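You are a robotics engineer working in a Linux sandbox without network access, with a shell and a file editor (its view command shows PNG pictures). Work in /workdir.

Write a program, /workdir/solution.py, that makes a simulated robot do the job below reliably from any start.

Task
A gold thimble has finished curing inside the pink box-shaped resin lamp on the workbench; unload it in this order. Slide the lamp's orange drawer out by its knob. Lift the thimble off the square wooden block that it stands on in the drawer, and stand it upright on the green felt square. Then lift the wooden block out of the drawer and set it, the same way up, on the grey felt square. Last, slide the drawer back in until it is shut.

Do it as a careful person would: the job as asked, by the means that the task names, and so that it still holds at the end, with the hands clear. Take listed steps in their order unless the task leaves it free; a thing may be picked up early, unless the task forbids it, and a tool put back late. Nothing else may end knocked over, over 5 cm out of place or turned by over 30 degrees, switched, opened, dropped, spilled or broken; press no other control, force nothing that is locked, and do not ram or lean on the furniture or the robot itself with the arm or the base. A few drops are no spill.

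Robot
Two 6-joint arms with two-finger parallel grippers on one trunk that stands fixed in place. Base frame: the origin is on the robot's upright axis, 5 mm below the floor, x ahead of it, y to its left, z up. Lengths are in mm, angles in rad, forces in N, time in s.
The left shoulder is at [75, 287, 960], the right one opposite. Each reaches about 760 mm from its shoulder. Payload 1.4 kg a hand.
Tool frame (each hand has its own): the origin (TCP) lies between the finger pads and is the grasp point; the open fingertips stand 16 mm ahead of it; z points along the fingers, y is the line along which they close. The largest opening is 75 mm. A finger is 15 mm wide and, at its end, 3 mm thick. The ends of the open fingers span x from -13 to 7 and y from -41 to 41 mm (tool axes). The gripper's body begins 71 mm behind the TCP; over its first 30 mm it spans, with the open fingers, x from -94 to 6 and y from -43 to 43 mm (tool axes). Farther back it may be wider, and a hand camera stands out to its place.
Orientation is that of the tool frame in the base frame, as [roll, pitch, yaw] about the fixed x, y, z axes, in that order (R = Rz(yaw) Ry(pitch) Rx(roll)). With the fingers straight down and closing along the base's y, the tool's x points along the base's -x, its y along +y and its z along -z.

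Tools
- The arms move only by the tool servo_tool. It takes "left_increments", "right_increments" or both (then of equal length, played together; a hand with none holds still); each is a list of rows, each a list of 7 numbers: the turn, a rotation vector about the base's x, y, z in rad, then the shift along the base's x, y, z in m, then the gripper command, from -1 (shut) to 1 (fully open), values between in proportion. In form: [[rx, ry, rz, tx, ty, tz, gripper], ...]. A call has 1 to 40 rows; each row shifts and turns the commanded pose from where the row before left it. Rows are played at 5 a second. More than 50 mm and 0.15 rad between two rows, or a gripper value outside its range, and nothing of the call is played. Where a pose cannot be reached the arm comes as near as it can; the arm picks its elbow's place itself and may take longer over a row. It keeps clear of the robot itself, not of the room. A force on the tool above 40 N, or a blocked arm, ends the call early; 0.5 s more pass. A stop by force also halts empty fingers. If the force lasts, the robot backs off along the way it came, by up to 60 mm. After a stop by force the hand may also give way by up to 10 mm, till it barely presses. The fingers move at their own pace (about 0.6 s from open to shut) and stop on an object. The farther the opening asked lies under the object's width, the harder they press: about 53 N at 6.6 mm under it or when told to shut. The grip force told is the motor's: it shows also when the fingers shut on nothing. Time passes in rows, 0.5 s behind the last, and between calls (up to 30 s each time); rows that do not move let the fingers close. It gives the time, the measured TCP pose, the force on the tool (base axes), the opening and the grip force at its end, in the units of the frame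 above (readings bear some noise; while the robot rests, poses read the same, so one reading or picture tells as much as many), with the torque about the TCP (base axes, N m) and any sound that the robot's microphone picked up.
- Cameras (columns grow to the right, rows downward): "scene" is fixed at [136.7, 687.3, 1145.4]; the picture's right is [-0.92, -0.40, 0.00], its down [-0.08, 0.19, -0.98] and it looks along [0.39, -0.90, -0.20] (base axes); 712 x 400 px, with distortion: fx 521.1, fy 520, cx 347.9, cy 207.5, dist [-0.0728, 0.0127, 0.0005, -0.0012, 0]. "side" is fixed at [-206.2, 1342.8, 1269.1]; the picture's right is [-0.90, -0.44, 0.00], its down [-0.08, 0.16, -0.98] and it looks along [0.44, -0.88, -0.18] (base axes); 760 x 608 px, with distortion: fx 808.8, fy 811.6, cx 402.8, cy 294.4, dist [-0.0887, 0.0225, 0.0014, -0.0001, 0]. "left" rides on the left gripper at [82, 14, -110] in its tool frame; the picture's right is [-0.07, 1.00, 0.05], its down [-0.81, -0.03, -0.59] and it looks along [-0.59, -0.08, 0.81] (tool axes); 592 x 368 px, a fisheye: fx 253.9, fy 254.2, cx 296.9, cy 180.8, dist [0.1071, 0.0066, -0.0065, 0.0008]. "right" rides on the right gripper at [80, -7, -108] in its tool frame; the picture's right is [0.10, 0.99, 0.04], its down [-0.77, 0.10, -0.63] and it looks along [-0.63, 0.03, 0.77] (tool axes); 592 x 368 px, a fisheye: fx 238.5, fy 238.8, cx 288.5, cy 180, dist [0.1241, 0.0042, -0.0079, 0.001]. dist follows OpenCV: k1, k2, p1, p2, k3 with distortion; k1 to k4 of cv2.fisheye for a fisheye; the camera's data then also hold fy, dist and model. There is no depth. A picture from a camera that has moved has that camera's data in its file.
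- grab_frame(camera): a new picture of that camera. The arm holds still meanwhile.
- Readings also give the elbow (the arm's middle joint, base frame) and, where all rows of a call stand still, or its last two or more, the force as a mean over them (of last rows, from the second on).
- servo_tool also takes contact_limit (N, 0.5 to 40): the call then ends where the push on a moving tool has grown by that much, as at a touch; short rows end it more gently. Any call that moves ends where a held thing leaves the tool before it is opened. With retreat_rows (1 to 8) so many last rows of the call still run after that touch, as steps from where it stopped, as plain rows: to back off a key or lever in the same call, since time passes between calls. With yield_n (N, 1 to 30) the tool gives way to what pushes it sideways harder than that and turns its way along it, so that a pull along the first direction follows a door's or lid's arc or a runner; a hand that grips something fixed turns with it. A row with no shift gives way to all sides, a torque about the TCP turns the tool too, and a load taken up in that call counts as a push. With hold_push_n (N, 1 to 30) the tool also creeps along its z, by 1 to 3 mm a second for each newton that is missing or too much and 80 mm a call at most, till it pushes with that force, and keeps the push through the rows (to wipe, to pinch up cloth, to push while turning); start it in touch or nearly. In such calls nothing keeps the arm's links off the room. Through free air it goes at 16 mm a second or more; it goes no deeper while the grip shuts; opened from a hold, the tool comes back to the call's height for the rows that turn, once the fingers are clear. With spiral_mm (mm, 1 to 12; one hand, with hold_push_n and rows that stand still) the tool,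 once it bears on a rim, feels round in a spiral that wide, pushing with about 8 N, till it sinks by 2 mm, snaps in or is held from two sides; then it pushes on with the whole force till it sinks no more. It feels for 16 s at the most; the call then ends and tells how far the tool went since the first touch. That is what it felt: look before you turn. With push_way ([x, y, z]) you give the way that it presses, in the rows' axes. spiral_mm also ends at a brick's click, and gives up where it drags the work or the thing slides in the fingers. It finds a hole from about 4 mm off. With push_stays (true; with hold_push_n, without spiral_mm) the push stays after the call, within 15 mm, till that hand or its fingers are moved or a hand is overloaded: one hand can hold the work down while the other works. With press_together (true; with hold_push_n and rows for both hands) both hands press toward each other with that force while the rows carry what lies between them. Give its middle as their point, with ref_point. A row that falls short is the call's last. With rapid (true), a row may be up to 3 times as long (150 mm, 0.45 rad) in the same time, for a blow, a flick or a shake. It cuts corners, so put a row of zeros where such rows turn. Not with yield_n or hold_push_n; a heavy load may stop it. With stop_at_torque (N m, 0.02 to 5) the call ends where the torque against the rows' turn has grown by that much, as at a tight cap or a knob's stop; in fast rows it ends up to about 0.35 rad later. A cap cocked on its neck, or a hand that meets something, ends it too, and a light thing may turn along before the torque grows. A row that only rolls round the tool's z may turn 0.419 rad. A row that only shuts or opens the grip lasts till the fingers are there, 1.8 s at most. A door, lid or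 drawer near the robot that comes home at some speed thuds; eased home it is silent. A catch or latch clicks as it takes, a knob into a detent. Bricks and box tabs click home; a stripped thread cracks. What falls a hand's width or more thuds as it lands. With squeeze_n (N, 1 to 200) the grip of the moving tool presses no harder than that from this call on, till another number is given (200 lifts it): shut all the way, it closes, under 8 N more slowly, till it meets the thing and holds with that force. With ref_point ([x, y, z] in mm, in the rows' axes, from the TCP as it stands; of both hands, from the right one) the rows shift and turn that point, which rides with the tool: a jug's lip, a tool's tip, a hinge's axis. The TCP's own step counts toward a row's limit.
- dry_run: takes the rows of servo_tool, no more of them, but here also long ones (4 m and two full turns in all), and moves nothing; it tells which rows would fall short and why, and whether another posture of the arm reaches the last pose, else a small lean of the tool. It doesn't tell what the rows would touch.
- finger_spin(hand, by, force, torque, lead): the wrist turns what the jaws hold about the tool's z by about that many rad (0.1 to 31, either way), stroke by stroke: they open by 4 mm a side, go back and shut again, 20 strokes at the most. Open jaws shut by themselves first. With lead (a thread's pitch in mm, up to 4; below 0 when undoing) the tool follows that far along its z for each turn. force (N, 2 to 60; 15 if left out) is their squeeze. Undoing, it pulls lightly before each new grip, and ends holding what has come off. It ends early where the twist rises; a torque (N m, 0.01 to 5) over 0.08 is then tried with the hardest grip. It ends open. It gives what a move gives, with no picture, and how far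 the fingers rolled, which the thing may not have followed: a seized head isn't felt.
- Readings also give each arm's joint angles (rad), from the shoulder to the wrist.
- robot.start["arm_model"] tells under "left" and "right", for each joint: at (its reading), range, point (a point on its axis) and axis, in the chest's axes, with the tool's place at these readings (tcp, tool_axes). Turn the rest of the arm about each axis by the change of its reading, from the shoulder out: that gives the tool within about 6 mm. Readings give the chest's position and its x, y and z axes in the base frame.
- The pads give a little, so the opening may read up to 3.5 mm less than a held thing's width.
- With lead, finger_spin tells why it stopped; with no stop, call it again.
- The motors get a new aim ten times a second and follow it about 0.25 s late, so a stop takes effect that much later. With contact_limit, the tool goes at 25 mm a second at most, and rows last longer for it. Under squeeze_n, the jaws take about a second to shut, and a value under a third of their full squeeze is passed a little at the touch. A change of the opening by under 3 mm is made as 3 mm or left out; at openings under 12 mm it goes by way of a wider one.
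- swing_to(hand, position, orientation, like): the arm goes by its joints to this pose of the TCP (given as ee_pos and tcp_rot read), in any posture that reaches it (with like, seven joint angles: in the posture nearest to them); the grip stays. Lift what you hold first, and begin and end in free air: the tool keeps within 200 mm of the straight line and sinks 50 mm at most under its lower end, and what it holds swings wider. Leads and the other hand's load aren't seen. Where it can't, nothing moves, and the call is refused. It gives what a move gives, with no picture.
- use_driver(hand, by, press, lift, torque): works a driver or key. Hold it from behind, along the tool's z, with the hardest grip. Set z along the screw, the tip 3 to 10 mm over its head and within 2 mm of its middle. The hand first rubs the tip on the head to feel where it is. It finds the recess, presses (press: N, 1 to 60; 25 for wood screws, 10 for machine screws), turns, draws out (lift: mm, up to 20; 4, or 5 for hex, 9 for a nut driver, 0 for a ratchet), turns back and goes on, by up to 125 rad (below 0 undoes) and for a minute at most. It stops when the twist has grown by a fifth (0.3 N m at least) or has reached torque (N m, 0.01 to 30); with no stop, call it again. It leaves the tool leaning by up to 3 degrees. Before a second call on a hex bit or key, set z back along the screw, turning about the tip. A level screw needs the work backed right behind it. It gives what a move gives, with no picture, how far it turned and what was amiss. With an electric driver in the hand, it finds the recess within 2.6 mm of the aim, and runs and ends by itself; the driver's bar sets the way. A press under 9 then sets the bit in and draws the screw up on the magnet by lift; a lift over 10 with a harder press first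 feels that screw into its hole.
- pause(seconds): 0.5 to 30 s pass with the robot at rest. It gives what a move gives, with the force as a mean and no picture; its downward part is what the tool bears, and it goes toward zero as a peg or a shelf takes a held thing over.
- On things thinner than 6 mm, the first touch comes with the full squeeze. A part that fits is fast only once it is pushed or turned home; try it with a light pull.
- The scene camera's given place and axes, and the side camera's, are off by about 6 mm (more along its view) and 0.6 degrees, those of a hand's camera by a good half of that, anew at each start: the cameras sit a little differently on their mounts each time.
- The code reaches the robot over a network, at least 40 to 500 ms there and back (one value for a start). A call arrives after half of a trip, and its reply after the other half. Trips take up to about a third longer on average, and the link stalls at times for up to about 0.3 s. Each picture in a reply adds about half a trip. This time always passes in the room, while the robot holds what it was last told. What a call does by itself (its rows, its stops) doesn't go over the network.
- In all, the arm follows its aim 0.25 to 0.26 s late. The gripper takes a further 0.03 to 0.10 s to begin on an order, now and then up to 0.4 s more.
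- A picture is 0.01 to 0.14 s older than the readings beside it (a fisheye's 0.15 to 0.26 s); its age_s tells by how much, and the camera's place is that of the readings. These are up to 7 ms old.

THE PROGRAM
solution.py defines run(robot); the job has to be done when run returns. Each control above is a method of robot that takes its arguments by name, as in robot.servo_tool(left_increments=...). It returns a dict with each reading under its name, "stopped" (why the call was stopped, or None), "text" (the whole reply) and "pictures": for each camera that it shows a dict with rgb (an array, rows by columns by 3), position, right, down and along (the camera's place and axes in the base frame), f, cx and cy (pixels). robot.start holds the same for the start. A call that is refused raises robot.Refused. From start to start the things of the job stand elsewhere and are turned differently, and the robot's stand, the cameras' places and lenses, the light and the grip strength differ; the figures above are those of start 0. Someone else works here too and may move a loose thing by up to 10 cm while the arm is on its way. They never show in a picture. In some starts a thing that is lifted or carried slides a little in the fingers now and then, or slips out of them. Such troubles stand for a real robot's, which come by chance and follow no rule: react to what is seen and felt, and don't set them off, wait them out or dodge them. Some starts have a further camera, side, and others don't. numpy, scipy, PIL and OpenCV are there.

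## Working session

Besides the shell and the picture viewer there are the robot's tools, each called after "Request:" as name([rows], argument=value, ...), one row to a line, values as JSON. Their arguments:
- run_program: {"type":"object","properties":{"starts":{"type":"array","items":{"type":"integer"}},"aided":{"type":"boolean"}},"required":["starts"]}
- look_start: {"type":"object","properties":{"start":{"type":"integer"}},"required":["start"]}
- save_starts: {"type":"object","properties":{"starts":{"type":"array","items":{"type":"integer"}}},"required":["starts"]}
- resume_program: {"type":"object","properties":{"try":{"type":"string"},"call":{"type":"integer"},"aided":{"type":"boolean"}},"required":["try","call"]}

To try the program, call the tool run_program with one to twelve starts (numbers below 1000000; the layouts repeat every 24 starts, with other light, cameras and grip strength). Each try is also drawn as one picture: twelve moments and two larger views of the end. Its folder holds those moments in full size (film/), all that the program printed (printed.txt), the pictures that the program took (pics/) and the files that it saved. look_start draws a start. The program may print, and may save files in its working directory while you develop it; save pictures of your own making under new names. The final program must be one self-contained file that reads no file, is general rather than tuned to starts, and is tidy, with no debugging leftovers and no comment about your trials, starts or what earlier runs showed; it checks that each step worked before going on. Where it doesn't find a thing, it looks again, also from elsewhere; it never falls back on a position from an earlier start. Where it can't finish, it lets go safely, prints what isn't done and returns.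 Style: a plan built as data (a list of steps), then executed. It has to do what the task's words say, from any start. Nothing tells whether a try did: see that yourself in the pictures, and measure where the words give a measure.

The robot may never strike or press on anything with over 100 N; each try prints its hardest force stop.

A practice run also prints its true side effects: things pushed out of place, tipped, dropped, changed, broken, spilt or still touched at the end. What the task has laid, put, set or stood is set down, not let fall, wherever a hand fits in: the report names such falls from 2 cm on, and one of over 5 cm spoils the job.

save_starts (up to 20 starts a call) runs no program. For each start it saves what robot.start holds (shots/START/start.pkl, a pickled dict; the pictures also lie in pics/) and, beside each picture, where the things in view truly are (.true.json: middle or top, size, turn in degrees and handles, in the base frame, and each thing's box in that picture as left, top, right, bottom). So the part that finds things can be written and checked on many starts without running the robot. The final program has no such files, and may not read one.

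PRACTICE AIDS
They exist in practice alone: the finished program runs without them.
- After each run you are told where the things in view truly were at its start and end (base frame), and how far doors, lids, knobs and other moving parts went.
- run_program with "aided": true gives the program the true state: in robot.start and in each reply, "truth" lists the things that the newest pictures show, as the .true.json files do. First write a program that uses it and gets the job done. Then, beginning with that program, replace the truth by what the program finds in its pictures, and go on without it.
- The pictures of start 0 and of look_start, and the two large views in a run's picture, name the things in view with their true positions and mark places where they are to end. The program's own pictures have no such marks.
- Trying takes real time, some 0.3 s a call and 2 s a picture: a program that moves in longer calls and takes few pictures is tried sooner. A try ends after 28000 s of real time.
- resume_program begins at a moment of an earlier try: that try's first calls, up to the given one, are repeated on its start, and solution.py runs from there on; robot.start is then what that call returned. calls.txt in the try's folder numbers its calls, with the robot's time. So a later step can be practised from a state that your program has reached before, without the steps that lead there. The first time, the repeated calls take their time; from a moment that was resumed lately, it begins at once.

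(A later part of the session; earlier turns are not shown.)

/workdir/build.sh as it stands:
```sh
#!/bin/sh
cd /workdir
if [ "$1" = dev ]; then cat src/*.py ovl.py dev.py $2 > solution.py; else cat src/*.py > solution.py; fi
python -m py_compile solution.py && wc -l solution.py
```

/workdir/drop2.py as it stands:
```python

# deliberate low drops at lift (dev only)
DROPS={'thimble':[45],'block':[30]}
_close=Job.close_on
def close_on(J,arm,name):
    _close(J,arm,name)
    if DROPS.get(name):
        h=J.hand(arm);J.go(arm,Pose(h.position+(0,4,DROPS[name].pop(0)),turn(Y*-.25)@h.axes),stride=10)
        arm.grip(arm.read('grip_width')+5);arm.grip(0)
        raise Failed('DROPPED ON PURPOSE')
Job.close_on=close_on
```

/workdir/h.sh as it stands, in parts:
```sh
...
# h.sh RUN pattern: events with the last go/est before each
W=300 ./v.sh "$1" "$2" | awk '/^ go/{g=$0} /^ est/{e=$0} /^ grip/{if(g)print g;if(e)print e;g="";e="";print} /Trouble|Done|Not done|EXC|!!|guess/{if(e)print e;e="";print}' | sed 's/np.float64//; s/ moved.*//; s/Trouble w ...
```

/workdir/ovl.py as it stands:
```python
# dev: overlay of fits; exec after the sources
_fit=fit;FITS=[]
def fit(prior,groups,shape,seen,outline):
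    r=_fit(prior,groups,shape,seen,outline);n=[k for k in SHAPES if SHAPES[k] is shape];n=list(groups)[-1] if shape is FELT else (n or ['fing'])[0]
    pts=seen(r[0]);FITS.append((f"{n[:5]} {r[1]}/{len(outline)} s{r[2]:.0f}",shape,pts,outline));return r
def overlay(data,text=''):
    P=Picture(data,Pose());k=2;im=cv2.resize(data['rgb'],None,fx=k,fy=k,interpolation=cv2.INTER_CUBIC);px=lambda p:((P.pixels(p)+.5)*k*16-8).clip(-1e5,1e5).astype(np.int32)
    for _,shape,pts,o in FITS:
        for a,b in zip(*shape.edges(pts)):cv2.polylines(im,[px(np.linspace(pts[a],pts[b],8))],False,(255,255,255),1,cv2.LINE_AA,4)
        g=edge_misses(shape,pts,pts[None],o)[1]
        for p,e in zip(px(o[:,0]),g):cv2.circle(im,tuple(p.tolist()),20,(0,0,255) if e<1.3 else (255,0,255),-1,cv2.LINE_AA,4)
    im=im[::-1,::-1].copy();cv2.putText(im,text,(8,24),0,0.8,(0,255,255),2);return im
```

Request:
run_program(starts=[209,20,7,13], aided=true)

```text
start 209: the program ran to its end; ended at 106 s after 83 calls; force stops 0; side effects: thimble tipped; thimble was dropped, not set down; print block was dragged, not carried; picture: runs/020_start209/film.png
truly, at the start (base frame, mm): resin lamp tray middle [680.0, -50.0, 874.0], slid to 0.0 (shut 0.0, open 105.0); felt patch middle [492.0, -56.0, 858.0], turned -86.0 degrees; printing block middle [686.0, -51.0, 880.0], turned -95.0 degrees; felt patch middle [483.0, 98.0, 858.0], turned -48.0 degrees; resin pendant middle [405.0, -63.0, 859.0], turned -95.0 degrees; felt flower middle [432.0, 199.0, 858.0], turned -93.0 degrees; resin pendant middle [399.0, 3.0, 859.0], turned -126.0 degrees; tape cassette middle [428.0, -341.0, 863.0], turned -88.0 degrees; wooden tag middle [467.0, 322.0, 858.0], turned -37.0 degrees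; chipboard tag middle [402.0, -415.0, 857.0], turned -92.0 degrees; label printer text key middle [630.0, -232.0, 907.0], slid to -0.0 (shut 0.0, open 3.0); glue gun dock power switch middle [631.0, 144.0, 880.0], turned to -10.0 degrees (shut -10.0, open 10.0); label printer print key middle [624.0, -302.0, 907.0], slid to -0.0 (shut 0.0, open 3.0); rubber stamp middle [541.0, -405.0, 890.0], turned -153.0 degrees; resin lamp start key middle [671.0, -100.0, 947.0], slid to -0.0 (shut 0.0, open 3.0); glue gun trigger middle [684.0, 170.0, 955.0], slid to -0.0 (shut 0.0, open 9.0)
truly, at the end (base frame, mm): resin lamp tray middle [578.0, -42.0, 874.0], slid to 101.8 (shut 0.0, open 105.0); thimble middle [648.0, -73.0, 876.0], turned -154.0 degrees; felt patch middle [492.0, -56.0, 858.0], turned -86.0 degrees; printing block middle [584.0, -42.0, 880.0], turned -95.0 degrees; felt patch middle [483.0, 98.0, 858.0], turned -48.0 degrees; felt flower middle [432.0, 199.0, 858.0], turned -93.0 degrees; tape cassette middle [428.0, -341.0, 863.0], turned -88.0 degrees; wooden tag middle [467.0, 322.0, 858.0], turned -37.0 degrees; chipboard tag middle [402.0, -415.0, 857.0], turned -92.0 degrees; resin pendant middle [405.0, -63.0, 859.0], turned -95.0 degrees; rubber stamp middle [541.0, -405.0, 890.0], turned -153.0 degrees; label printer text key middle [630.0, -232.0, 907.0], slid to -0.0 (shut 0.0, open 3.0); label printer print key middle [624.0, -302.0, 907.0], slid to -0.0 (shut 0.0, open 3.0); resin pendant middle [399.0, 3.0, 859.0], turned -126.0 degrees; glue gun dock power switch middle [631.0, 144.0, 880.0], turned to -10.0 degrees (shut -10.0, open 10.0); glue gun trigger middle [684.0, 170.0, 955.0], slid to -0.0 (shut 0.0, open 9.0)
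truly, parts that move: resin lamp tray slides from 0 (shut) to 105 (open) mm: 0 at the start, 0 to 102.1 on the way, 101.8 at the end; label printer text key slides from 0 (shut) to 3 (open) mm: -0 at the start, -0 to -0 on the way, -0 at the end; glue gun dock power switch turns from -10 (shut) to 10 (open) degrees: -10 at the start, -10 to -10 on the way, -10 at the end; label printer print key slides from 0 (shut) to 3 (open) mm: -0 at the start, -0 to -0 on the way, -0 at the end; resin lamp start key slides from 0 (shut) to 3 (open) mm: -0 at the start, -0 to -0 on the way, -0 at the end; glue gun trigger slides from 0 (shut) to 9 (open) mm: -0 at the start, -0 to -0 on the way, -0 at the end; label printer lid turns from 0 (shut) to 100 (open) degrees: -0 at the start, -0 to -0 on the way, -0 at the end

start 20: the program ran to its end; ended at 333 s after 205 calls; force stops 0; side effects: thimble was dropped, not set down; print block was dragged, not carried; picture: runs/020_start20/film.png
truly, at the start (base frame, mm): resin lamp tray middle [670.0, -39.0, 879.0], slid to 0.0 (shut 0.0, open 105.0); thimble middle [676.0, -38.0, 909.0], turned -89.0 degrees; felt patch middle [396.0, -224.0, 863.0], turned 43.0 degrees; printing block middle [676.0, -38.0, 885.0], turned -89.0 degrees; felt patch middle [407.0, 85.0, 863.0], turned -89.0 degrees; resin pendant middle [387.0, -81.0, 863.0], turned -89.0 degrees; felt flower middle [381.0, 182.0, 862.0], turned -86.0 degrees; wooden tag middle [384.0, 238.0, 862.0], turned -67.0 degrees; resin pendant middle [408.0, -16.0, 863.0], turned -120.0 degrees; tape cassette middle [485.0, -400.0, 868.0], turned -93.0 degrees; label printer text key middle [638.0, -224.0, 911.0], slid to -0.0 (shut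 0.0, open 3.0); glue gun dock power switch middle [603.0, 151.0, 884.0], turned to -10.0 degrees (shut -10.0, open 10.0); chipboard tag middle [434.0, -493.0, 861.0], turned -95.0 degrees; label printer print key middle [639.0, -294.0, 911.0], slid to -0.0 (shut 0.0, open 3.0); resin lamp start key middle [666.0, -89.0, 951.0], slid to -0.0 (shut 0.0, open 3.0); glue gun trigger middle [653.0, 181.0, 959.0], slid to -0.0 (shut 0.0, open 9.0)
truly, at the end (base frame, mm): resin lamp tray middle [565.0, -40.0, 879.0], slid to 104.8 (shut 0.0, open 105.0); thimble middle [703.0, -46.0, 880.0], turned -28.0 degrees; felt patch middle [396.0, -224.0, 863.0], turned 43.0 degrees; printing block middle [570.0, -40.0, 885.0], turned -89.0 degrees; felt patch middle [407.0, 85.0, 863.0], turned -89.0 degrees; wooden tag middle [384.0, 238.0, 862.0], turned -67.0 degrees; felt flower middle [381.0, 182.0, 862.0], turned -86.0 degrees; resin pendant middle [387.0, -81.0, 863.0], turned -89.0 degrees; tape cassette middle [485.0, -400.0, 868.0], turned -93.0 degrees; glue gun dock power switch middle [603.0, 151.0, 884.0], turned to -10.0 degrees (shut -10.0, open 10.0); label printer text key middle [638.0, -224.0, 911.0], slid to -0.0 (shut 0.0, open 3.0); label printer print key middle [639.0, -294.0, 911.0], slid to -0.0 (shut 0.0, open 3.0); resin pendant middle [408.0, -16.0, 863.0], turned -120.0 degrees; chipboard tag middle [434.0, -493.0, 861.0], turned -95.0 degrees; glue gun middle [678.0, 182.0, 949.0], turned -89.0 degrees; glue gun dock middle [648.0, 181.0, 880.0], turned -89.0 degrees
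truly, parts that move: resin lamp tray slides from 0 (shut) to 105 (open) mm: 0 at the start, 0 to 105 on the way, 104.8 at the end; label printer text key slides from 0 (shut) to 3 (open) mm: -0 at the start, -0 to -0 on the way, -0 at the end; glue gun dock power switch turns from -10 (shut) to 10 (open) degrees: -10 at the start, -10 to -10 on the way, -10 at the end; label printer print key slides from 0 (shut) to 3 (open) mm: -0 at the start, -0 to -0 on the way, -0 at the end; resin lamp start key slides from 0 (shut) to 3 (open) mm: -0 at the start, -0 to -0 on the way, -0 at the end; glue gun trigger slides from 0 (shut) to 9 (open) mm: -0 at the start, -0 to -0 on the way, -0 at the end; embosser crank turns from 0 (shut) to 1080 (open) degrees: 0 at the start, 0 to 0 on the way, 0 at the end; label printer lid turns from 0 (shut) to 100 (open) degrees: -0 at the start, -0 to -0 on the way, -0 at the end

start 7: the program ran to its end; ended at 128 s after 83 calls; force stops 0; side effects: thimble tipped; print block was dragged, not carried; picture: runs/020_start7/film.png
truly, at the start (base frame, mm): resin lamp tray middle [724.0, 45.0, 873.0], slid to 0.0 (shut 0.0, open 105.0); felt patch middle [451.0, -162.0, 857.0], turned -108.0 degrees; printing block middle [730.0, 45.0, 879.0], turned -89.0 degrees; felt patch middle [508.0, 184.0, 857.0], turned 177.0 degrees; resin pendant middle [447.0, 65.0, 857.0], turned -125.0 degrees; felt flower middle [443.0, 260.0, 856.0], turned -88.0 degrees; wooden tag middle [429.0, 304.0, 856.0], turned -83.0 degrees; resin pendant middle [460.0, -3.0, 857.0], turned -137.0 degrees; chipboard tag middle [463.0, -413.0, 855.0], turned -100.0 degrees; tape cassette middle [587.0, -283.0, 862.0], turned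 -115.0 degrees; glue gun dock power switch middle [657.0, 234.0, 878.0], turned to -10.0 degrees (shut -10.0, open 10.0); label printer text key middle [692.0, -141.0, 905.0], slid to -0.0 (shut 0.0, open 3.0); label printer print key middle [693.0, -211.0, 905.0], slid to -0.0 (shut 0.0, open 3.0); rubber stamp middle [573.0, -428.0, 889.0], turned -141.0 degrees; glue gun trigger middle [707.0, 264.0, 953.0], slid to -0.0 (shut 0.0, open 9.0); resin lamp start key middle [721.0, -6.0, 945.0], slid to -0.0 (shut 0.0, open 3.0)
truly, at the end (base frame, mm): resin lamp tray middle [621.0, 44.0, 873.0], slid to 103.3 (shut 0.0, open 105.0); thimble middle [677.0, 67.0, 874.0], turned 144.0 degrees; felt patch middle [451.0, -162.0, 857.0], turned -108.0 degrees; printing block middle [628.0, 44.0, 879.0], turned -90.0 degrees; felt patch middle [508.0, 184.0, 857.0], turned 177.0 degrees; felt flower middle [443.0, 260.0, 856.0], turned -88.0 degrees; wooden tag middle [429.0, 304.0, 856.0], turned -83.0 degrees; chipboard tag middle [463.0, -413.0, 855.0], turned -100.0 degrees; resin pendant middle [447.0, 65.0, 857.0], turned -125.0 degrees; tape cassette middle [587.0, -283.0, 862.0], turned -115.0 degrees; resin pendant middle [460.0, -3.0, 857.0], turned -137.0 degrees; rubber stamp middle [573.0, -428.0, 889.0], turned -141.0 degrees; glue gun dock power switch middle [657.0, 234.0, 878.0], turned to -10.0 degrees (shut -10.0, open 10.0); label printer print key middle [693.0, -211.0, 905.0], slid to -0.0 (shut 0.0, open 3.0); label printer text key middle [692.0, -141.0, 905.0], slid to -0.0 (shut 0.0, open 3.0); glue gun trigger middle [707.0, 264.0, 953.0], slid to -0.0 (shut 0.0, open 9.0)
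truly, parts that move: resin lamp tray slides from 0 (shut) to 105 (open) mm: 0 at the start, 0 to 103.4 on the way, 103.3 at the end; glue gun dock power switch turns from -10 (shut) to 10 (open) degrees: -10 at the start, -10 to -10 on the way, -10 at the end; label printer text key slides from 0 (shut) to 3 (open) mm: -0 at the start, -0 to -0 on the way, -0 at the end; label printer print key slides from 0 (shut) to 3 (open) mm: -0 at the start, -0 to -0 on the way, -0 at the end; glue gun trigger slides from 0 (shut) to 9 (open) mm: -0 at the start, -0 to -0 on the way, -0 at the end; resin lamp start key slides from 0 (shut) to 3 (open) mm: -0 at the start, -0 to -0 on the way, -0 at the end

start 13: the program ran to its end; ended at 224 s after 172 calls; force stops 0; side effects: thimble tipped; thimble was dropped, not set down; print block was dragged, not carried; picture: runs/020_start13/film.png
truly, at the start (base frame, mm): resin lamp tray middle [671.0, 57.0, 871.0], slid to 0.0 (shut 0.0, open 105.0); thimble middle [677.0, 57.0, 900.0], turned -88.0 degrees; felt patch middle [407.0, -197.0, 854.0], turned -136.0 degrees; printing block middle [677.0, 57.0, 877.0], turned -88.0 degrees; felt patch middle [486.0, 258.0, 854.0], turned 105.0 degrees; resin pendant middle [387.0, 72.0, 855.0], turned -67.0 degrees; felt flower middle [380.0, 271.0, 854.0], turned -92.0 degrees; resin pendant middle [394.0, -5.0, 855.0], turned -135.0 degrees; wooden tag middle [414.0, 359.0, 854.0], turned -95.0 degrees; glue gun dock power switch middle [601.0, 245.0, 876.0], turned to -10.0 degrees (shut -10.0, open 10.0); tape cassette middle [520.0, -250.0, 860.0], turned -109.0 degrees; chipboard tag middle [441.0, -375.0, 853.0], turned -64.0 degrees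; glue gun trigger middle [650.0, 276.0, 951.0], slid to -0.0 (shut 0.0, open 9.0); glue gun dock middle [645.0, 276.0, 872.0], turned -88.0 degrees; glue gun middle [675.0, 277.0, 941.0], turned -88.0 degrees; resin lamp start key middle [669.0, 7.0, 943.0], slid to -0.0 (shut 0.0, open 3.0)
truly, at the end (base frame, mm): resin lamp tray middle [568.0, 54.0, 871.0], slid to 103.1 (shut 0.0, open 105.0); thimble middle [713.0, 26.0, 868.0], turned -50.0 degrees; felt patch middle [407.0, -197.0, 854.0], turned -136.0 degrees; printing block middle [575.0, 55.0, 877.0], turned -88.0 degrees; felt patch middle [486.0, 258.0, 854.0], turned 105.0 degrees; felt flower middle [380.0, 271.0, 854.0], turned -92.0 degrees; wooden tag middle [414.0, 359.0, 854.0], turned -95.0 degrees; tape cassette middle [520.0, -250.0, 860.0], turned -109.0 degrees; chipboard tag middle [441.0, -375.0, 853.0], turned -64.0 degrees; resin pendant middle [387.0, 72.0, 855.0], turned -67.0 degrees; glue gun dock power switch middle [601.0, 245.0, 876.0], turned to -10.0 degrees (shut -10.0, open 10.0); glue gun trigger middle [650.0, 276.0, 951.0], slid to -0.0 (shut 0.0, open 9.0); rubber stamp middle [593.0, -334.0, 887.0], turned -78.0 degrees; resin pendant middle [394.0, -5.0, 855.0], turned -135.0 degrees; label printer print key middle [645.0, -199.0, 903.0], slid to -0.0 (shut 0.0, open 3.0); glue gun middle [675.0, 277.0, 941.0], turned -88.0 degrees
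truly, parts that move: resin lamp tray slides from 0 (shut) to 105 (open) mm: 0 at the start, 0 to 103.2 on the way, 103.1 at the end; glue gun dock power switch turns from -10 (shut) to 10 (open) degrees: -10 at the start, -10 to -10 on the way, -10 at the end; glue gun trigger slides from 0 (shut) to 9 (open) mm: -0 at the start, -0 to -0 on the way, -0 at the end; resin lamp start key slides from 0 (shut) to 3 (open) mm: -0 at the start, -0 to -0 on the way, -0 at the end; label printer print key slides from 0 (shut) to 3 (open) mm: -0 at the start, -0 to -0 on the way, -0 at the end; label printer text key slides from 0 (shut) to 3 (open) mm: -0 at the start, -0 to -0 on the way, -0 at the end; label printer lid turns from 0 (shut) to 100 (open) degrees: -0 at the start, -0 to -0 on the way, -0 at the end
```

```bash
cd /workdir && grep -h "Trouble\|Not done\|EXC" runs/020_start13/dev.txt runs/020_start20/dev.txt | sed 's/.*: //' | uniq -c; sed -i "s/DROPS={'thimble':\[45\],'block':\[30\]}/DROPS={'thimble':[25],'block':[35]}/; s/turn(Y\*-.25)/turn(Y*-.03)/" drop2.py; ./build.sh dev drop2.py
```

```text
      1 DROPPED ON PURPOSE
      4 the thimble is not to be found
      1 stand the thimble on the green felt; set the block on the grey felt; slide the drawer shut; see that the thimble still stands on its felt; see that the block is still on its felt
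      1 DROPPED ON PURPOSE
      4 the thimble is not to be found
      1 stand the thimble on the green felt; set the block on the grey felt; slide the drawer shut; see that the thimble still stands on its felt; see that the block is still on its felt
1369 solution.py
```

Request:
run_program(starts=[209,20,7,13], aided=true)

```text
start 209: the program ran to its end; ended at 237 s after 178 calls; force stops 0; side effects: thimble tipped; print block was dragged, not carried; picture: runs/021_start209/film.png
truly, at the start (base frame, mm): resin lamp tray middle [680.0, -50.0, 874.0], slid to 0.0 (shut 0.0, open 105.0); felt patch middle [492.0, -56.0, 858.0], turned -86.0 degrees; printing block middle [686.0, -51.0, 880.0], turned -95.0 degrees; felt patch middle [483.0, 98.0, 858.0], turned -48.0 degrees; resin pendant middle [405.0, -63.0, 859.0], turned -95.0 degrees; felt flower middle [432.0, 199.0, 858.0], turned -93.0 degrees; resin pendant middle [399.0, 3.0, 859.0], turned -126.0 degrees; tape cassette middle [428.0, -341.0, 863.0], turned -88.0 degrees; wooden tag middle [467.0, 322.0, 858.0], turned -37.0 degrees; chipboard tag middle [402.0, -415.0, 857.0], turned -92.0 degrees; label printer text key middle [630.0, -232.0, 907.0], slid to -0.0 (shut 0.0, open 3.0); glue gun dock power switch middle [631.0, 144.0, 880.0], turned to -10.0 degrees (shut -10.0, open 10.0); label printer print key middle [624.0, -302.0, 907.0], slid to -0.0 (shut 0.0, open 3.0); rubber stamp middle [541.0, -405.0, 890.0], turned -153.0 degrees; resin lamp start key middle [671.0, -100.0, 947.0], slid to -0.0 (shut 0.0, open 3.0); glue gun trigger middle [684.0, 170.0, 955.0], slid to -0.0 (shut 0.0, open 9.0)
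truly, at the end (base frame, mm): resin lamp tray middle [578.0, -42.0, 874.0], slid to 102.3 (shut 0.0, open 105.0); thimble middle [470.0, -79.0, 869.0], turned 120.0 degrees; felt patch middle [492.0, -56.0, 858.0], turned -86.0 degrees; printing block middle [583.0, -37.0, 880.0], turned -95.0 degrees; felt patch middle [483.0, 98.0, 858.0], turned -48.0 degrees; felt flower middle [432.0, 199.0, 858.0], turned -93.0 degrees; tape cassette middle [428.0, -341.0, 863.0], turned -88.0 degrees; wooden tag middle [467.0, 322.0, 858.0], turned -37.0 degrees; resin pendant middle [405.0, -63.0, 859.0], turned -95.0 degrees; chipboard tag middle [402.0, -415.0, 857.0], turned -92.0 degrees; label printer text key middle [630.0, -232.0, 907.0], slid to -0.0 (shut 0.0, open 3.0); rubber stamp middle [541.0, -405.0, 890.0], turned -153.0 degrees; label printer print key middle [624.0, -302.0, 907.0], slid to -0.0 (shut 0.0, open 3.0); resin pendant middle [399.0, 3.0, 859.0], turned -126.0 degrees; glue gun dock power switch middle [631.0, 144.0, 880.0], turned to -10.0 degrees (shut -10.0, open 10.0); glue gun trigger middle [684.0, 170.0, 955.0], slid to -0.0 (shut 0.0, open 9.0)
truly, parts that move: resin lamp tray slides from 0 (shut) to 105 (open) mm: 0 at the start, 0 to 102.4 on the way, 102.3 at the end; label printer text key slides from 0 (shut) to 3 (open) mm: -0 at the start, -0 to -0 on the way, -0 at the end; glue gun dock power switch turns from -10 (shut) to 10 (open) degrees: -10 at the start, -10 to -10 on the way, -10 at the end; label printer print key slides from 0 (shut) to 3 (open) mm: -0 at the start, -0 to -0 on the way, -0 at the end; resin lamp start key slides from 0 (shut) to 3 (open) mm: -0 at the start, -0 to -0 on the way, -0 at the end; glue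 gun trigger slides from 0 (shut) to 9 (open) mm: -0 at the start, -0 to -0 on the way, -0 at the end

start 20: the program ran to its end; ended at 294 s after 197 calls; force stops 0; side effects: none; picture: runs/021_start20/film.png
truly, at the start (base frame, mm): resin lamp tray middle [670.0, -39.0, 879.0], slid to 0.0 (shut 0.0, open 105.0); thimble middle [676.0, -38.0, 909.0], turned -89.0 degrees; felt patch middle [396.0, -224.0, 863.0], turned 43.0 degrees; printing block middle [676.0, -38.0, 885.0], turned -89.0 degrees; felt patch middle [407.0, 85.0, 863.0], turned -89.0 degrees; resin pendant middle [387.0, -81.0, 863.0], turned -89.0 degrees; felt flower middle [381.0, 182.0, 862.0], turned -86.0 degrees; wooden tag middle [384.0, 238.0, 862.0], turned -67.0 degrees; resin pendant middle [408.0, -16.0, 863.0], turned -120.0 degrees; tape cassette middle [485.0, -400.0, 868.0], turned -93.0 degrees; label printer text key middle [638.0, -224.0, 911.0], slid to -0.0 (shut 0.0, open 3.0); glue gun dock power switch middle [603.0, 151.0, 884.0], turned to -10.0 degrees (shut -10.0, open 10.0); chipboard tag middle [434.0, -493.0, 861.0], turned -95.0 degrees; label printer print key middle [639.0, -294.0, 911.0], slid to -0.0 (shut 0.0, open 3.0); resin lamp start key middle [666.0, -89.0, 951.0], slid to -0.0 (shut 0.0, open 3.0); glue gun trigger middle [653.0, 181.0, 959.0], slid to -0.0 (shut 0.0, open 9.0)
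truly, at the end (base frame, mm): resin lamp tray middle [564.0, -41.0, 879.0], slid to 104.9 (shut 0.0, open 105.0); thimble middle [399.0, -223.0, 877.0], turned -100.0 degrees; felt patch middle [396.0, -224.0, 863.0], turned 43.0 degrees; printing block middle [588.0, -37.0, 889.0], turned -63.0 degrees; felt patch middle [407.0, 85.0, 863.0], turned -89.0 degrees; wooden tag middle [384.0, 238.0, 862.0], turned -67.0 degrees; felt flower middle [381.0, 182.0, 862.0], turned -86.0 degrees; resin pendant middle [387.0, -81.0, 863.0], turned -89.0 degrees; tape cassette middle [485.0, -400.0, 868.0], turned -93.0 degrees; glue gun dock power switch middle [603.0, 151.0, 884.0], turned to -10.0 degrees (shut -10.0, open 10.0); label printer text key middle [638.0, -224.0, 911.0], slid to -0.0 (shut 0.0, open 3.0); resin pendant middle [408.0, -16.0, 863.0], turned -120.0 degrees; label printer print key middle [639.0, -294.0, 911.0], slid to -0.0 (shut 0.0, open 3.0); chipboard tag middle [434.0, -493.0, 861.0], turned -95.0 degrees; glue gun middle [678.0, 182.0, 949.0], turned -89.0 degrees; glue gun dock middle [648.0, 181.0, 880.0], turned -89.0 degrees
truly, parts that move: resin lamp tray slides from 0 (shut) to 105 (open) mm: 0 at the start, 0 to 105 on the way, 104.9 at the end; label printer text key slides from 0 (shut) to 3 (open) mm: -0 at the start, -0 to -0 on the way, -0 at the end; glue gun dock power switch turns from -10 (shut) to 10 (open) degrees: -10 at the start, -10 to -10 on the way, -10 at the end; label printer print key slides from 0 (shut) to 3 (open) mm: -0 at the start, -0 to -0 on the way, -0 at the end; resin lamp start key slides from 0 (shut) to 3 (open) mm: -0 at the start, -0 to -0 on the way, -0 at the end; glue gun trigger slides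 from 0 (shut) to 9 (open) mm: -0 at the start, -0 to -0 on the way, -0 at the end; embosser crank turns from 0 (shut) to 1080 (open) degrees: 0 at the start, 0 to 0 on the way, 0 at the end

start 7: the program ran to its end; ended at 222 s after 135 calls; force stops 0; side effects: none; picture: runs/021_start7/film.png
truly, at the start (base frame, mm): resin lamp tray middle [724.0, 45.0, 873.0], slid to 0.0 (shut 0.0, open 105.0); felt patch middle [451.0, -162.0, 857.0], turned -108.0 degrees; printing block middle [730.0, 45.0, 879.0], turned -89.0 degrees; felt patch middle [508.0, 184.0, 857.0], turned 177.0 degrees; resin pendant middle [447.0, 65.0, 857.0], turned -125.0 degrees; felt flower middle [443.0, 260.0, 856.0], turned -88.0 degrees; wooden tag middle [429.0, 304.0, 856.0], turned -83.0 degrees; resin pendant middle [460.0, -3.0, 857.0], turned -137.0 degrees; chipboard tag middle [463.0, -413.0, 855.0], turned -100.0 degrees; tape cassette middle [587.0, -283.0, 862.0], turned -115.0 degrees; glue gun dock power switch middle [657.0, 234.0, 878.0], turned to -10.0 degrees (shut -10.0, open 10.0); label printer text key middle [692.0, -141.0, 905.0], slid to -0.0 (shut 0.0, open 3.0); label printer print key middle [693.0, -211.0, 905.0], slid to -0.0 (shut 0.0, open 3.0); rubber stamp middle [573.0, -428.0, 889.0], turned -141.0 degrees; glue gun trigger middle [707.0, 264.0, 953.0], slid to -0.0 (shut 0.0, open 9.0); resin lamp start key middle [721.0, -6.0, 945.0], slid to -0.0 (shut 0.0, open 3.0)
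truly, at the end (base frame, mm): resin lamp tray middle [621.0, 43.0, 873.0], slid to 103.1 (shut 0.0, open 105.0); thimble middle [450.0, -162.0, 871.0], turned -97.0 degrees; felt patch middle [451.0, -161.0, 857.0], turned -108.0 degrees; printing block middle [624.0, 39.0, 881.0], turned -107.0 degrees; felt patch middle [508.0, 184.0, 857.0], turned 177.0 degrees; wooden tag middle [429.0, 304.0, 856.0], turned -83.0 degrees; felt flower middle [443.0, 260.0, 856.0], turned -88.0 degrees; chipboard tag middle [463.0, -413.0, 855.0], turned -100.0 degrees; tape cassette middle [587.0, -283.0, 862.0], turned -115.0 degrees; resin pendant middle [447.0, 65.0, 857.0], turned -125.0 degrees; resin pendant middle [460.0, -3.0, 857.0], turned -137.0 degrees; rubber stamp middle [573.0, -428.0, 889.0], turned -141.0 degrees; glue gun dock power switch middle [657.0, 234.0, 878.0], turned to -10.0 degrees (shut -10.0, open 10.0); label printer print key middle [693.0, -211.0, 905.0], slid to -0.0 (shut 0.0, open 3.0); label printer text key middle [692.0, -141.0, 905.0], slid to -0.0 (shut 0.0, open 3.0); glue gun trigger middle [707.0, 264.0, 953.0], slid to -0.0 (shut 0.0, open 9.0)
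truly, parts that move: resin lamp tray slides from 0 (shut) to 105 (open) mm: 0 at the start, 0 to 103.1 on the way, 103.1 at the end; glue gun dock power switch turns from -10 (shut) to 10 (open) degrees: -10 at the start, -10 to -10 on the way, -10 at the end; label printer text key slides from 0 (shut) to 3 (open) mm: -0 at the start, -0 to -0 on the way, -0 at the end; label printer print key slides from 0 (shut) to 3 (open) mm: -0 at the start, -0 to -0 on the way, -0 at the end; glue gun trigger slides from 0 (shut) to 9 (open) mm: -0 at the start, -0 to -0 on the way, -0 at the end; resin lamp start key slides from 0 (shut) to 3 (open) mm: -0 at the start, -0 to -0 on the way, -0 at the end

start 13: the program ran to its end; ended at 243 s after 186 calls; force stops 0; side effects: none; picture: runs/021_start13/film.png
truly, at the start (base frame, mm): resin lamp tray middle [671.0, 57.0, 871.0], slid to 0.0 (shut 0.0, open 105.0); thimble middle [677.0, 57.0, 900.0], turned -88.0 degrees; felt patch middle [407.0, -197.0, 854.0], turned -136.0 degrees; printing block middle [677.0, 57.0, 877.0], turned -88.0 degrees; felt patch middle [486.0, 258.0, 854.0], turned 105.0 degrees; resin pendant middle [387.0, 72.0, 855.0], turned -67.0 degrees; felt flower middle [380.0, 271.0, 854.0], turned -92.0 degrees; resin pendant middle [394.0, -5.0, 855.0], turned -135.0 degrees; wooden tag middle [414.0, 359.0, 854.0], turned -95.0 degrees; glue gun dock power switch middle [601.0, 245.0, 876.0], turned to -10.0 degrees (shut -10.0, open 10.0); tape cassette middle [520.0, -250.0, 860.0], turned -109.0 degrees; chipboard tag middle [441.0, -375.0, 853.0], turned -64.0 degrees; glue gun trigger middle [650.0, 276.0, 951.0], slid to -0.0 (shut 0.0, open 9.0);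 glue gun dock middle [645.0, 276.0, 872.0], turned -88.0 degrees; glue gun middle [675.0, 277.0, 941.0], turned -88.0 degrees; resin lamp start key middle [669.0, 7.0, 943.0], slid to -0.0 (shut 0.0, open 3.0)
truly, at the end (base frame, mm): resin lamp tray middle [671.0, 57.0, 871.0], slid to 0.0 (shut 0.0, open 105.0); thimble middle [406.0, -197.0, 869.0], turned -103.0 degrees; felt patch middle [407.0, -196.0, 854.0], turned -136.0 degrees; printing block middle [478.0, 260.0, 869.0], turned -95.0 degrees; felt patch middle [486.0, 258.0, 854.0], turned 105.0 degrees; felt flower middle [380.0, 271.0, 854.0], turned -92.0 degrees; wooden tag middle [414.0, 359.0, 854.0], turned -95.0 degrees; tape cassette middle [520.0, -250.0, 860.0], turned -109.0 degrees; chipboard tag middle [441.0, -375.0, 853.0], turned -64.0 degrees; resin pendant middle [387.0, 72.0, 855.0], turned -67.0 degrees; glue gun dock power switch middle [601.0, 245.0, 876.0], turned to -10.0 degrees (shut -10.0, open 10.0); glue gun trigger middle [650.0, 276.0, 951.0], slid to -0.0 (shut 0.0, open 9.0); rubber stamp middle [593.0, -334.0, 887.0], turned -78.0 degrees; resin pendant middle [394.0, -5.0, 855.0], turned -135.0 degrees; label printer print key middle [645.0, -199.0, 903.0], slid to -0.0 (shut 0.0, open 3.0); glue gun middle [675.0, 277.0, 941.0], turned -88.0 degrees
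truly, parts that move: resin lamp tray slides from 0 (shut) to 105 (open) mm: 0 at the start, 0 to 103.3 on the way, 0 at the end; glue gun dock power switch turns from -10 (shut) to 10 (open) degrees: -10 at the start, -10 to -10 on the way, -10 at the end; glue gun trigger slides from 0 (shut) to 9 (open) mm: -0 at the start, -0 to -0 on the way, -0 at the end; resin lamp start key slides from 0 (shut) to 3 (open) mm: -0 at the start, -0 to -0 on the way, -0 at the end; label printer print key slides from 0 (shut) to 3 (open) mm: -0 at the start, -0 to -0 on the way, -0 at the end; label printer text key slides from 0 (shut) to 3 (open) mm: -0 at the start, -0 to -0 on the way, -0 at the end
```

```bash
cd /workdir && for r in runs/021_*; do echo $r; grep "Trouble\|Not done\|EXC\|!!\|guess" $r/dev.txt | sed 's/Trouble with .*.: /T: /; s/  */ /g' | cut -c1-100 | head -24; grep -c Done $r/dev.txt; done
```

```text
runs/021_start13
T: DROPPED ON PURPOSE
 guess thimble 0 0.78 up 0.78 [572.8 66.7 35.9]
 guess thimble 0 0.82 up 0.82 [579.8 63.6 35.8]
 guess thimble 0 0.81 up 0.81 [580.7 61.2 35.5]
T: DROPPED ON PURPOSE
 guess block 0 0.53 up 0.53 [586.6 57.1 3. ]
 guess block 0 0.49 up 0.49 [583.5 56.7 6.9]
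 guess block 0 0.51 up 0.51 [585.1 61.9 8. ]
7
runs/021_start20
T: DROPPED ON PURPOSE
 guess thimble 12 0.80 up 0.80 [573.3 -26.5 47.7]
 guess thimble 0 0.81 up 0.81 [566.1 -30.5 36.4]
 guess thimble 0 0.83 up 0.83 [567.2 -33.4 36.3]
T: the block is not between the fingers
 guess block 0 0.46 up 0.46 [570.4 -30.6 8.4]
 guess block 0 0.48 up 0.48 [575.8 -29.5 5.4]
 guess block 0 0.47 up 0.47 [572.6 -25.3 5.8]
T: the block is not between the fingers
 guess block 0 0.45 up 0.45 [572.1 -28.9 7.3]
 guess block 0 0.50 up 0.50 [570.2 -30.1 8.2]
 guess block 0 0.46 up 0.46 [571.1 -25.3 5.9]
T: the block is not between the fingers
 guess block 0 0.45 up 0.45 [573.3 -26.3 6. ]
 guess block 0 0.48 up 0.48 [572.2 -28.3 6.1]
 guess block 0 0.47 up 0.47 [568.5 -30.7 10.3]
T: DROPPED ON PURPOSE
 guess block 0 0.44 up 0.44 [574.7 -19.4 7.9]
 guess block 0 0.48 up 0.48 [574.4 -21.3 8. ]
 guess block 0 0.47 up 0.47 [568.1 -23.1 11.7]
 !! stopped in row 7 (right hand): the held thing left the tool; the commanded pose is now the measu
T: the held thing left the tool; the commanded pose is now the measured one
Not done: set the block on the grey felt; slide the drawer shut; see that the thimble still stands o
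3
runs/021_start209
 !! None {'right hand out of reach, approached as far as the arm can': "row 1 (row 1: the arm can't 
T: DROPPED ON PURPOSE
 guess thimble 16 0.75 up 0.56 [597.8 -39.8 47.5]
 guess thimble 2 0.65 up 0.57 [591.8 -47.3 47.3]
 guess thimble 17 0.80 up 0.60 [598.8 -43.2 46.4]
 !! None {'left hand out of reach, approached as far as the arm can': 'row 3 (row 3: the arm would m
 !! None {'right hand out of reach, approached as far as the arm can': 'row 1 (row 1: the arm would 
 guess thimble 3 0.43 up 0.38 [479.1 -65. 17. ]
 !! None {'right hand out of reach, approached as far as the arm can': 'row 5 (row 5: joint 4 at its
 guess thimble 17 0.58 up 0.51 [474.4 -58.7 17. ]
 !! None {'right hand out of reach, approached as far as the arm can': 'row 1 (row 1: joint 4 at its
 guess thimble 17 0.47 up 0.40 [473.7 -60.7 17. ]
 !! None {'right hand out of reach, approached as far as the arm can': 'row 1 (row 1: joint 4 at its
 guess thimble 16 0.50 up 0.41 [481.8 -50.4 17. ]
 guess thimble 0 0.79 up 0.79 [483.2 -61.8 6. ]
 guess thimble 0 0.75 up 0.75 [482.6 -61.6 6. ]
 guess thimble 9 0.83 up 0.71 [492.9 -66.5 17. ]
T: the thimble does not stand on the green felt
 !! stopped in row 1 (right hand): the held thing left the tool; the commanded pose is now the measu
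T: the held thing left the tool; the commanded pose is now the measured one
 guess thimble 9 0.83 up 0.73 [476.3 -66.5 17. ]
 guess thimble 0 0.83 up 0.83 [467.9 -63. 6. ]
 guess thimble 1 0.81 up 0.62 [459.8 -63.6 17. ]
T: the thimble is not between the fingers
2
runs/021_start7
T: DROPPED ON PURPOSE
 guess thimble 9 0.78 up 0.77 [644.2 23.4 47.1]
 guess thimble 8 0.81 up 0.78 [644.4 20.1 47.2]
 guess thimble 10 0.79 up 0.78 [644.4 26.6 47.2]
T: DROPPED ON PURPOSE
 guess block 0 0.44 up 0.44 [686.6 -96.7 5.9]
T: the left hand cannot reach there
 guess block 0 0.46 up 0.46 [686.7 -96.5 8.5]
T: the left hand cannot reach there
 guess block 0 0.44 up 0.44 [689.3 -97.6 9.4]
T: the left hand cannot reach there
 guess block 0 0.52 up 0.52 [686.5 -96. 18.8]
T: the left hand cannot reach there
Not done: set the block on the grey felt; slide the drawer shut; see that the thimble still stands o
3
```

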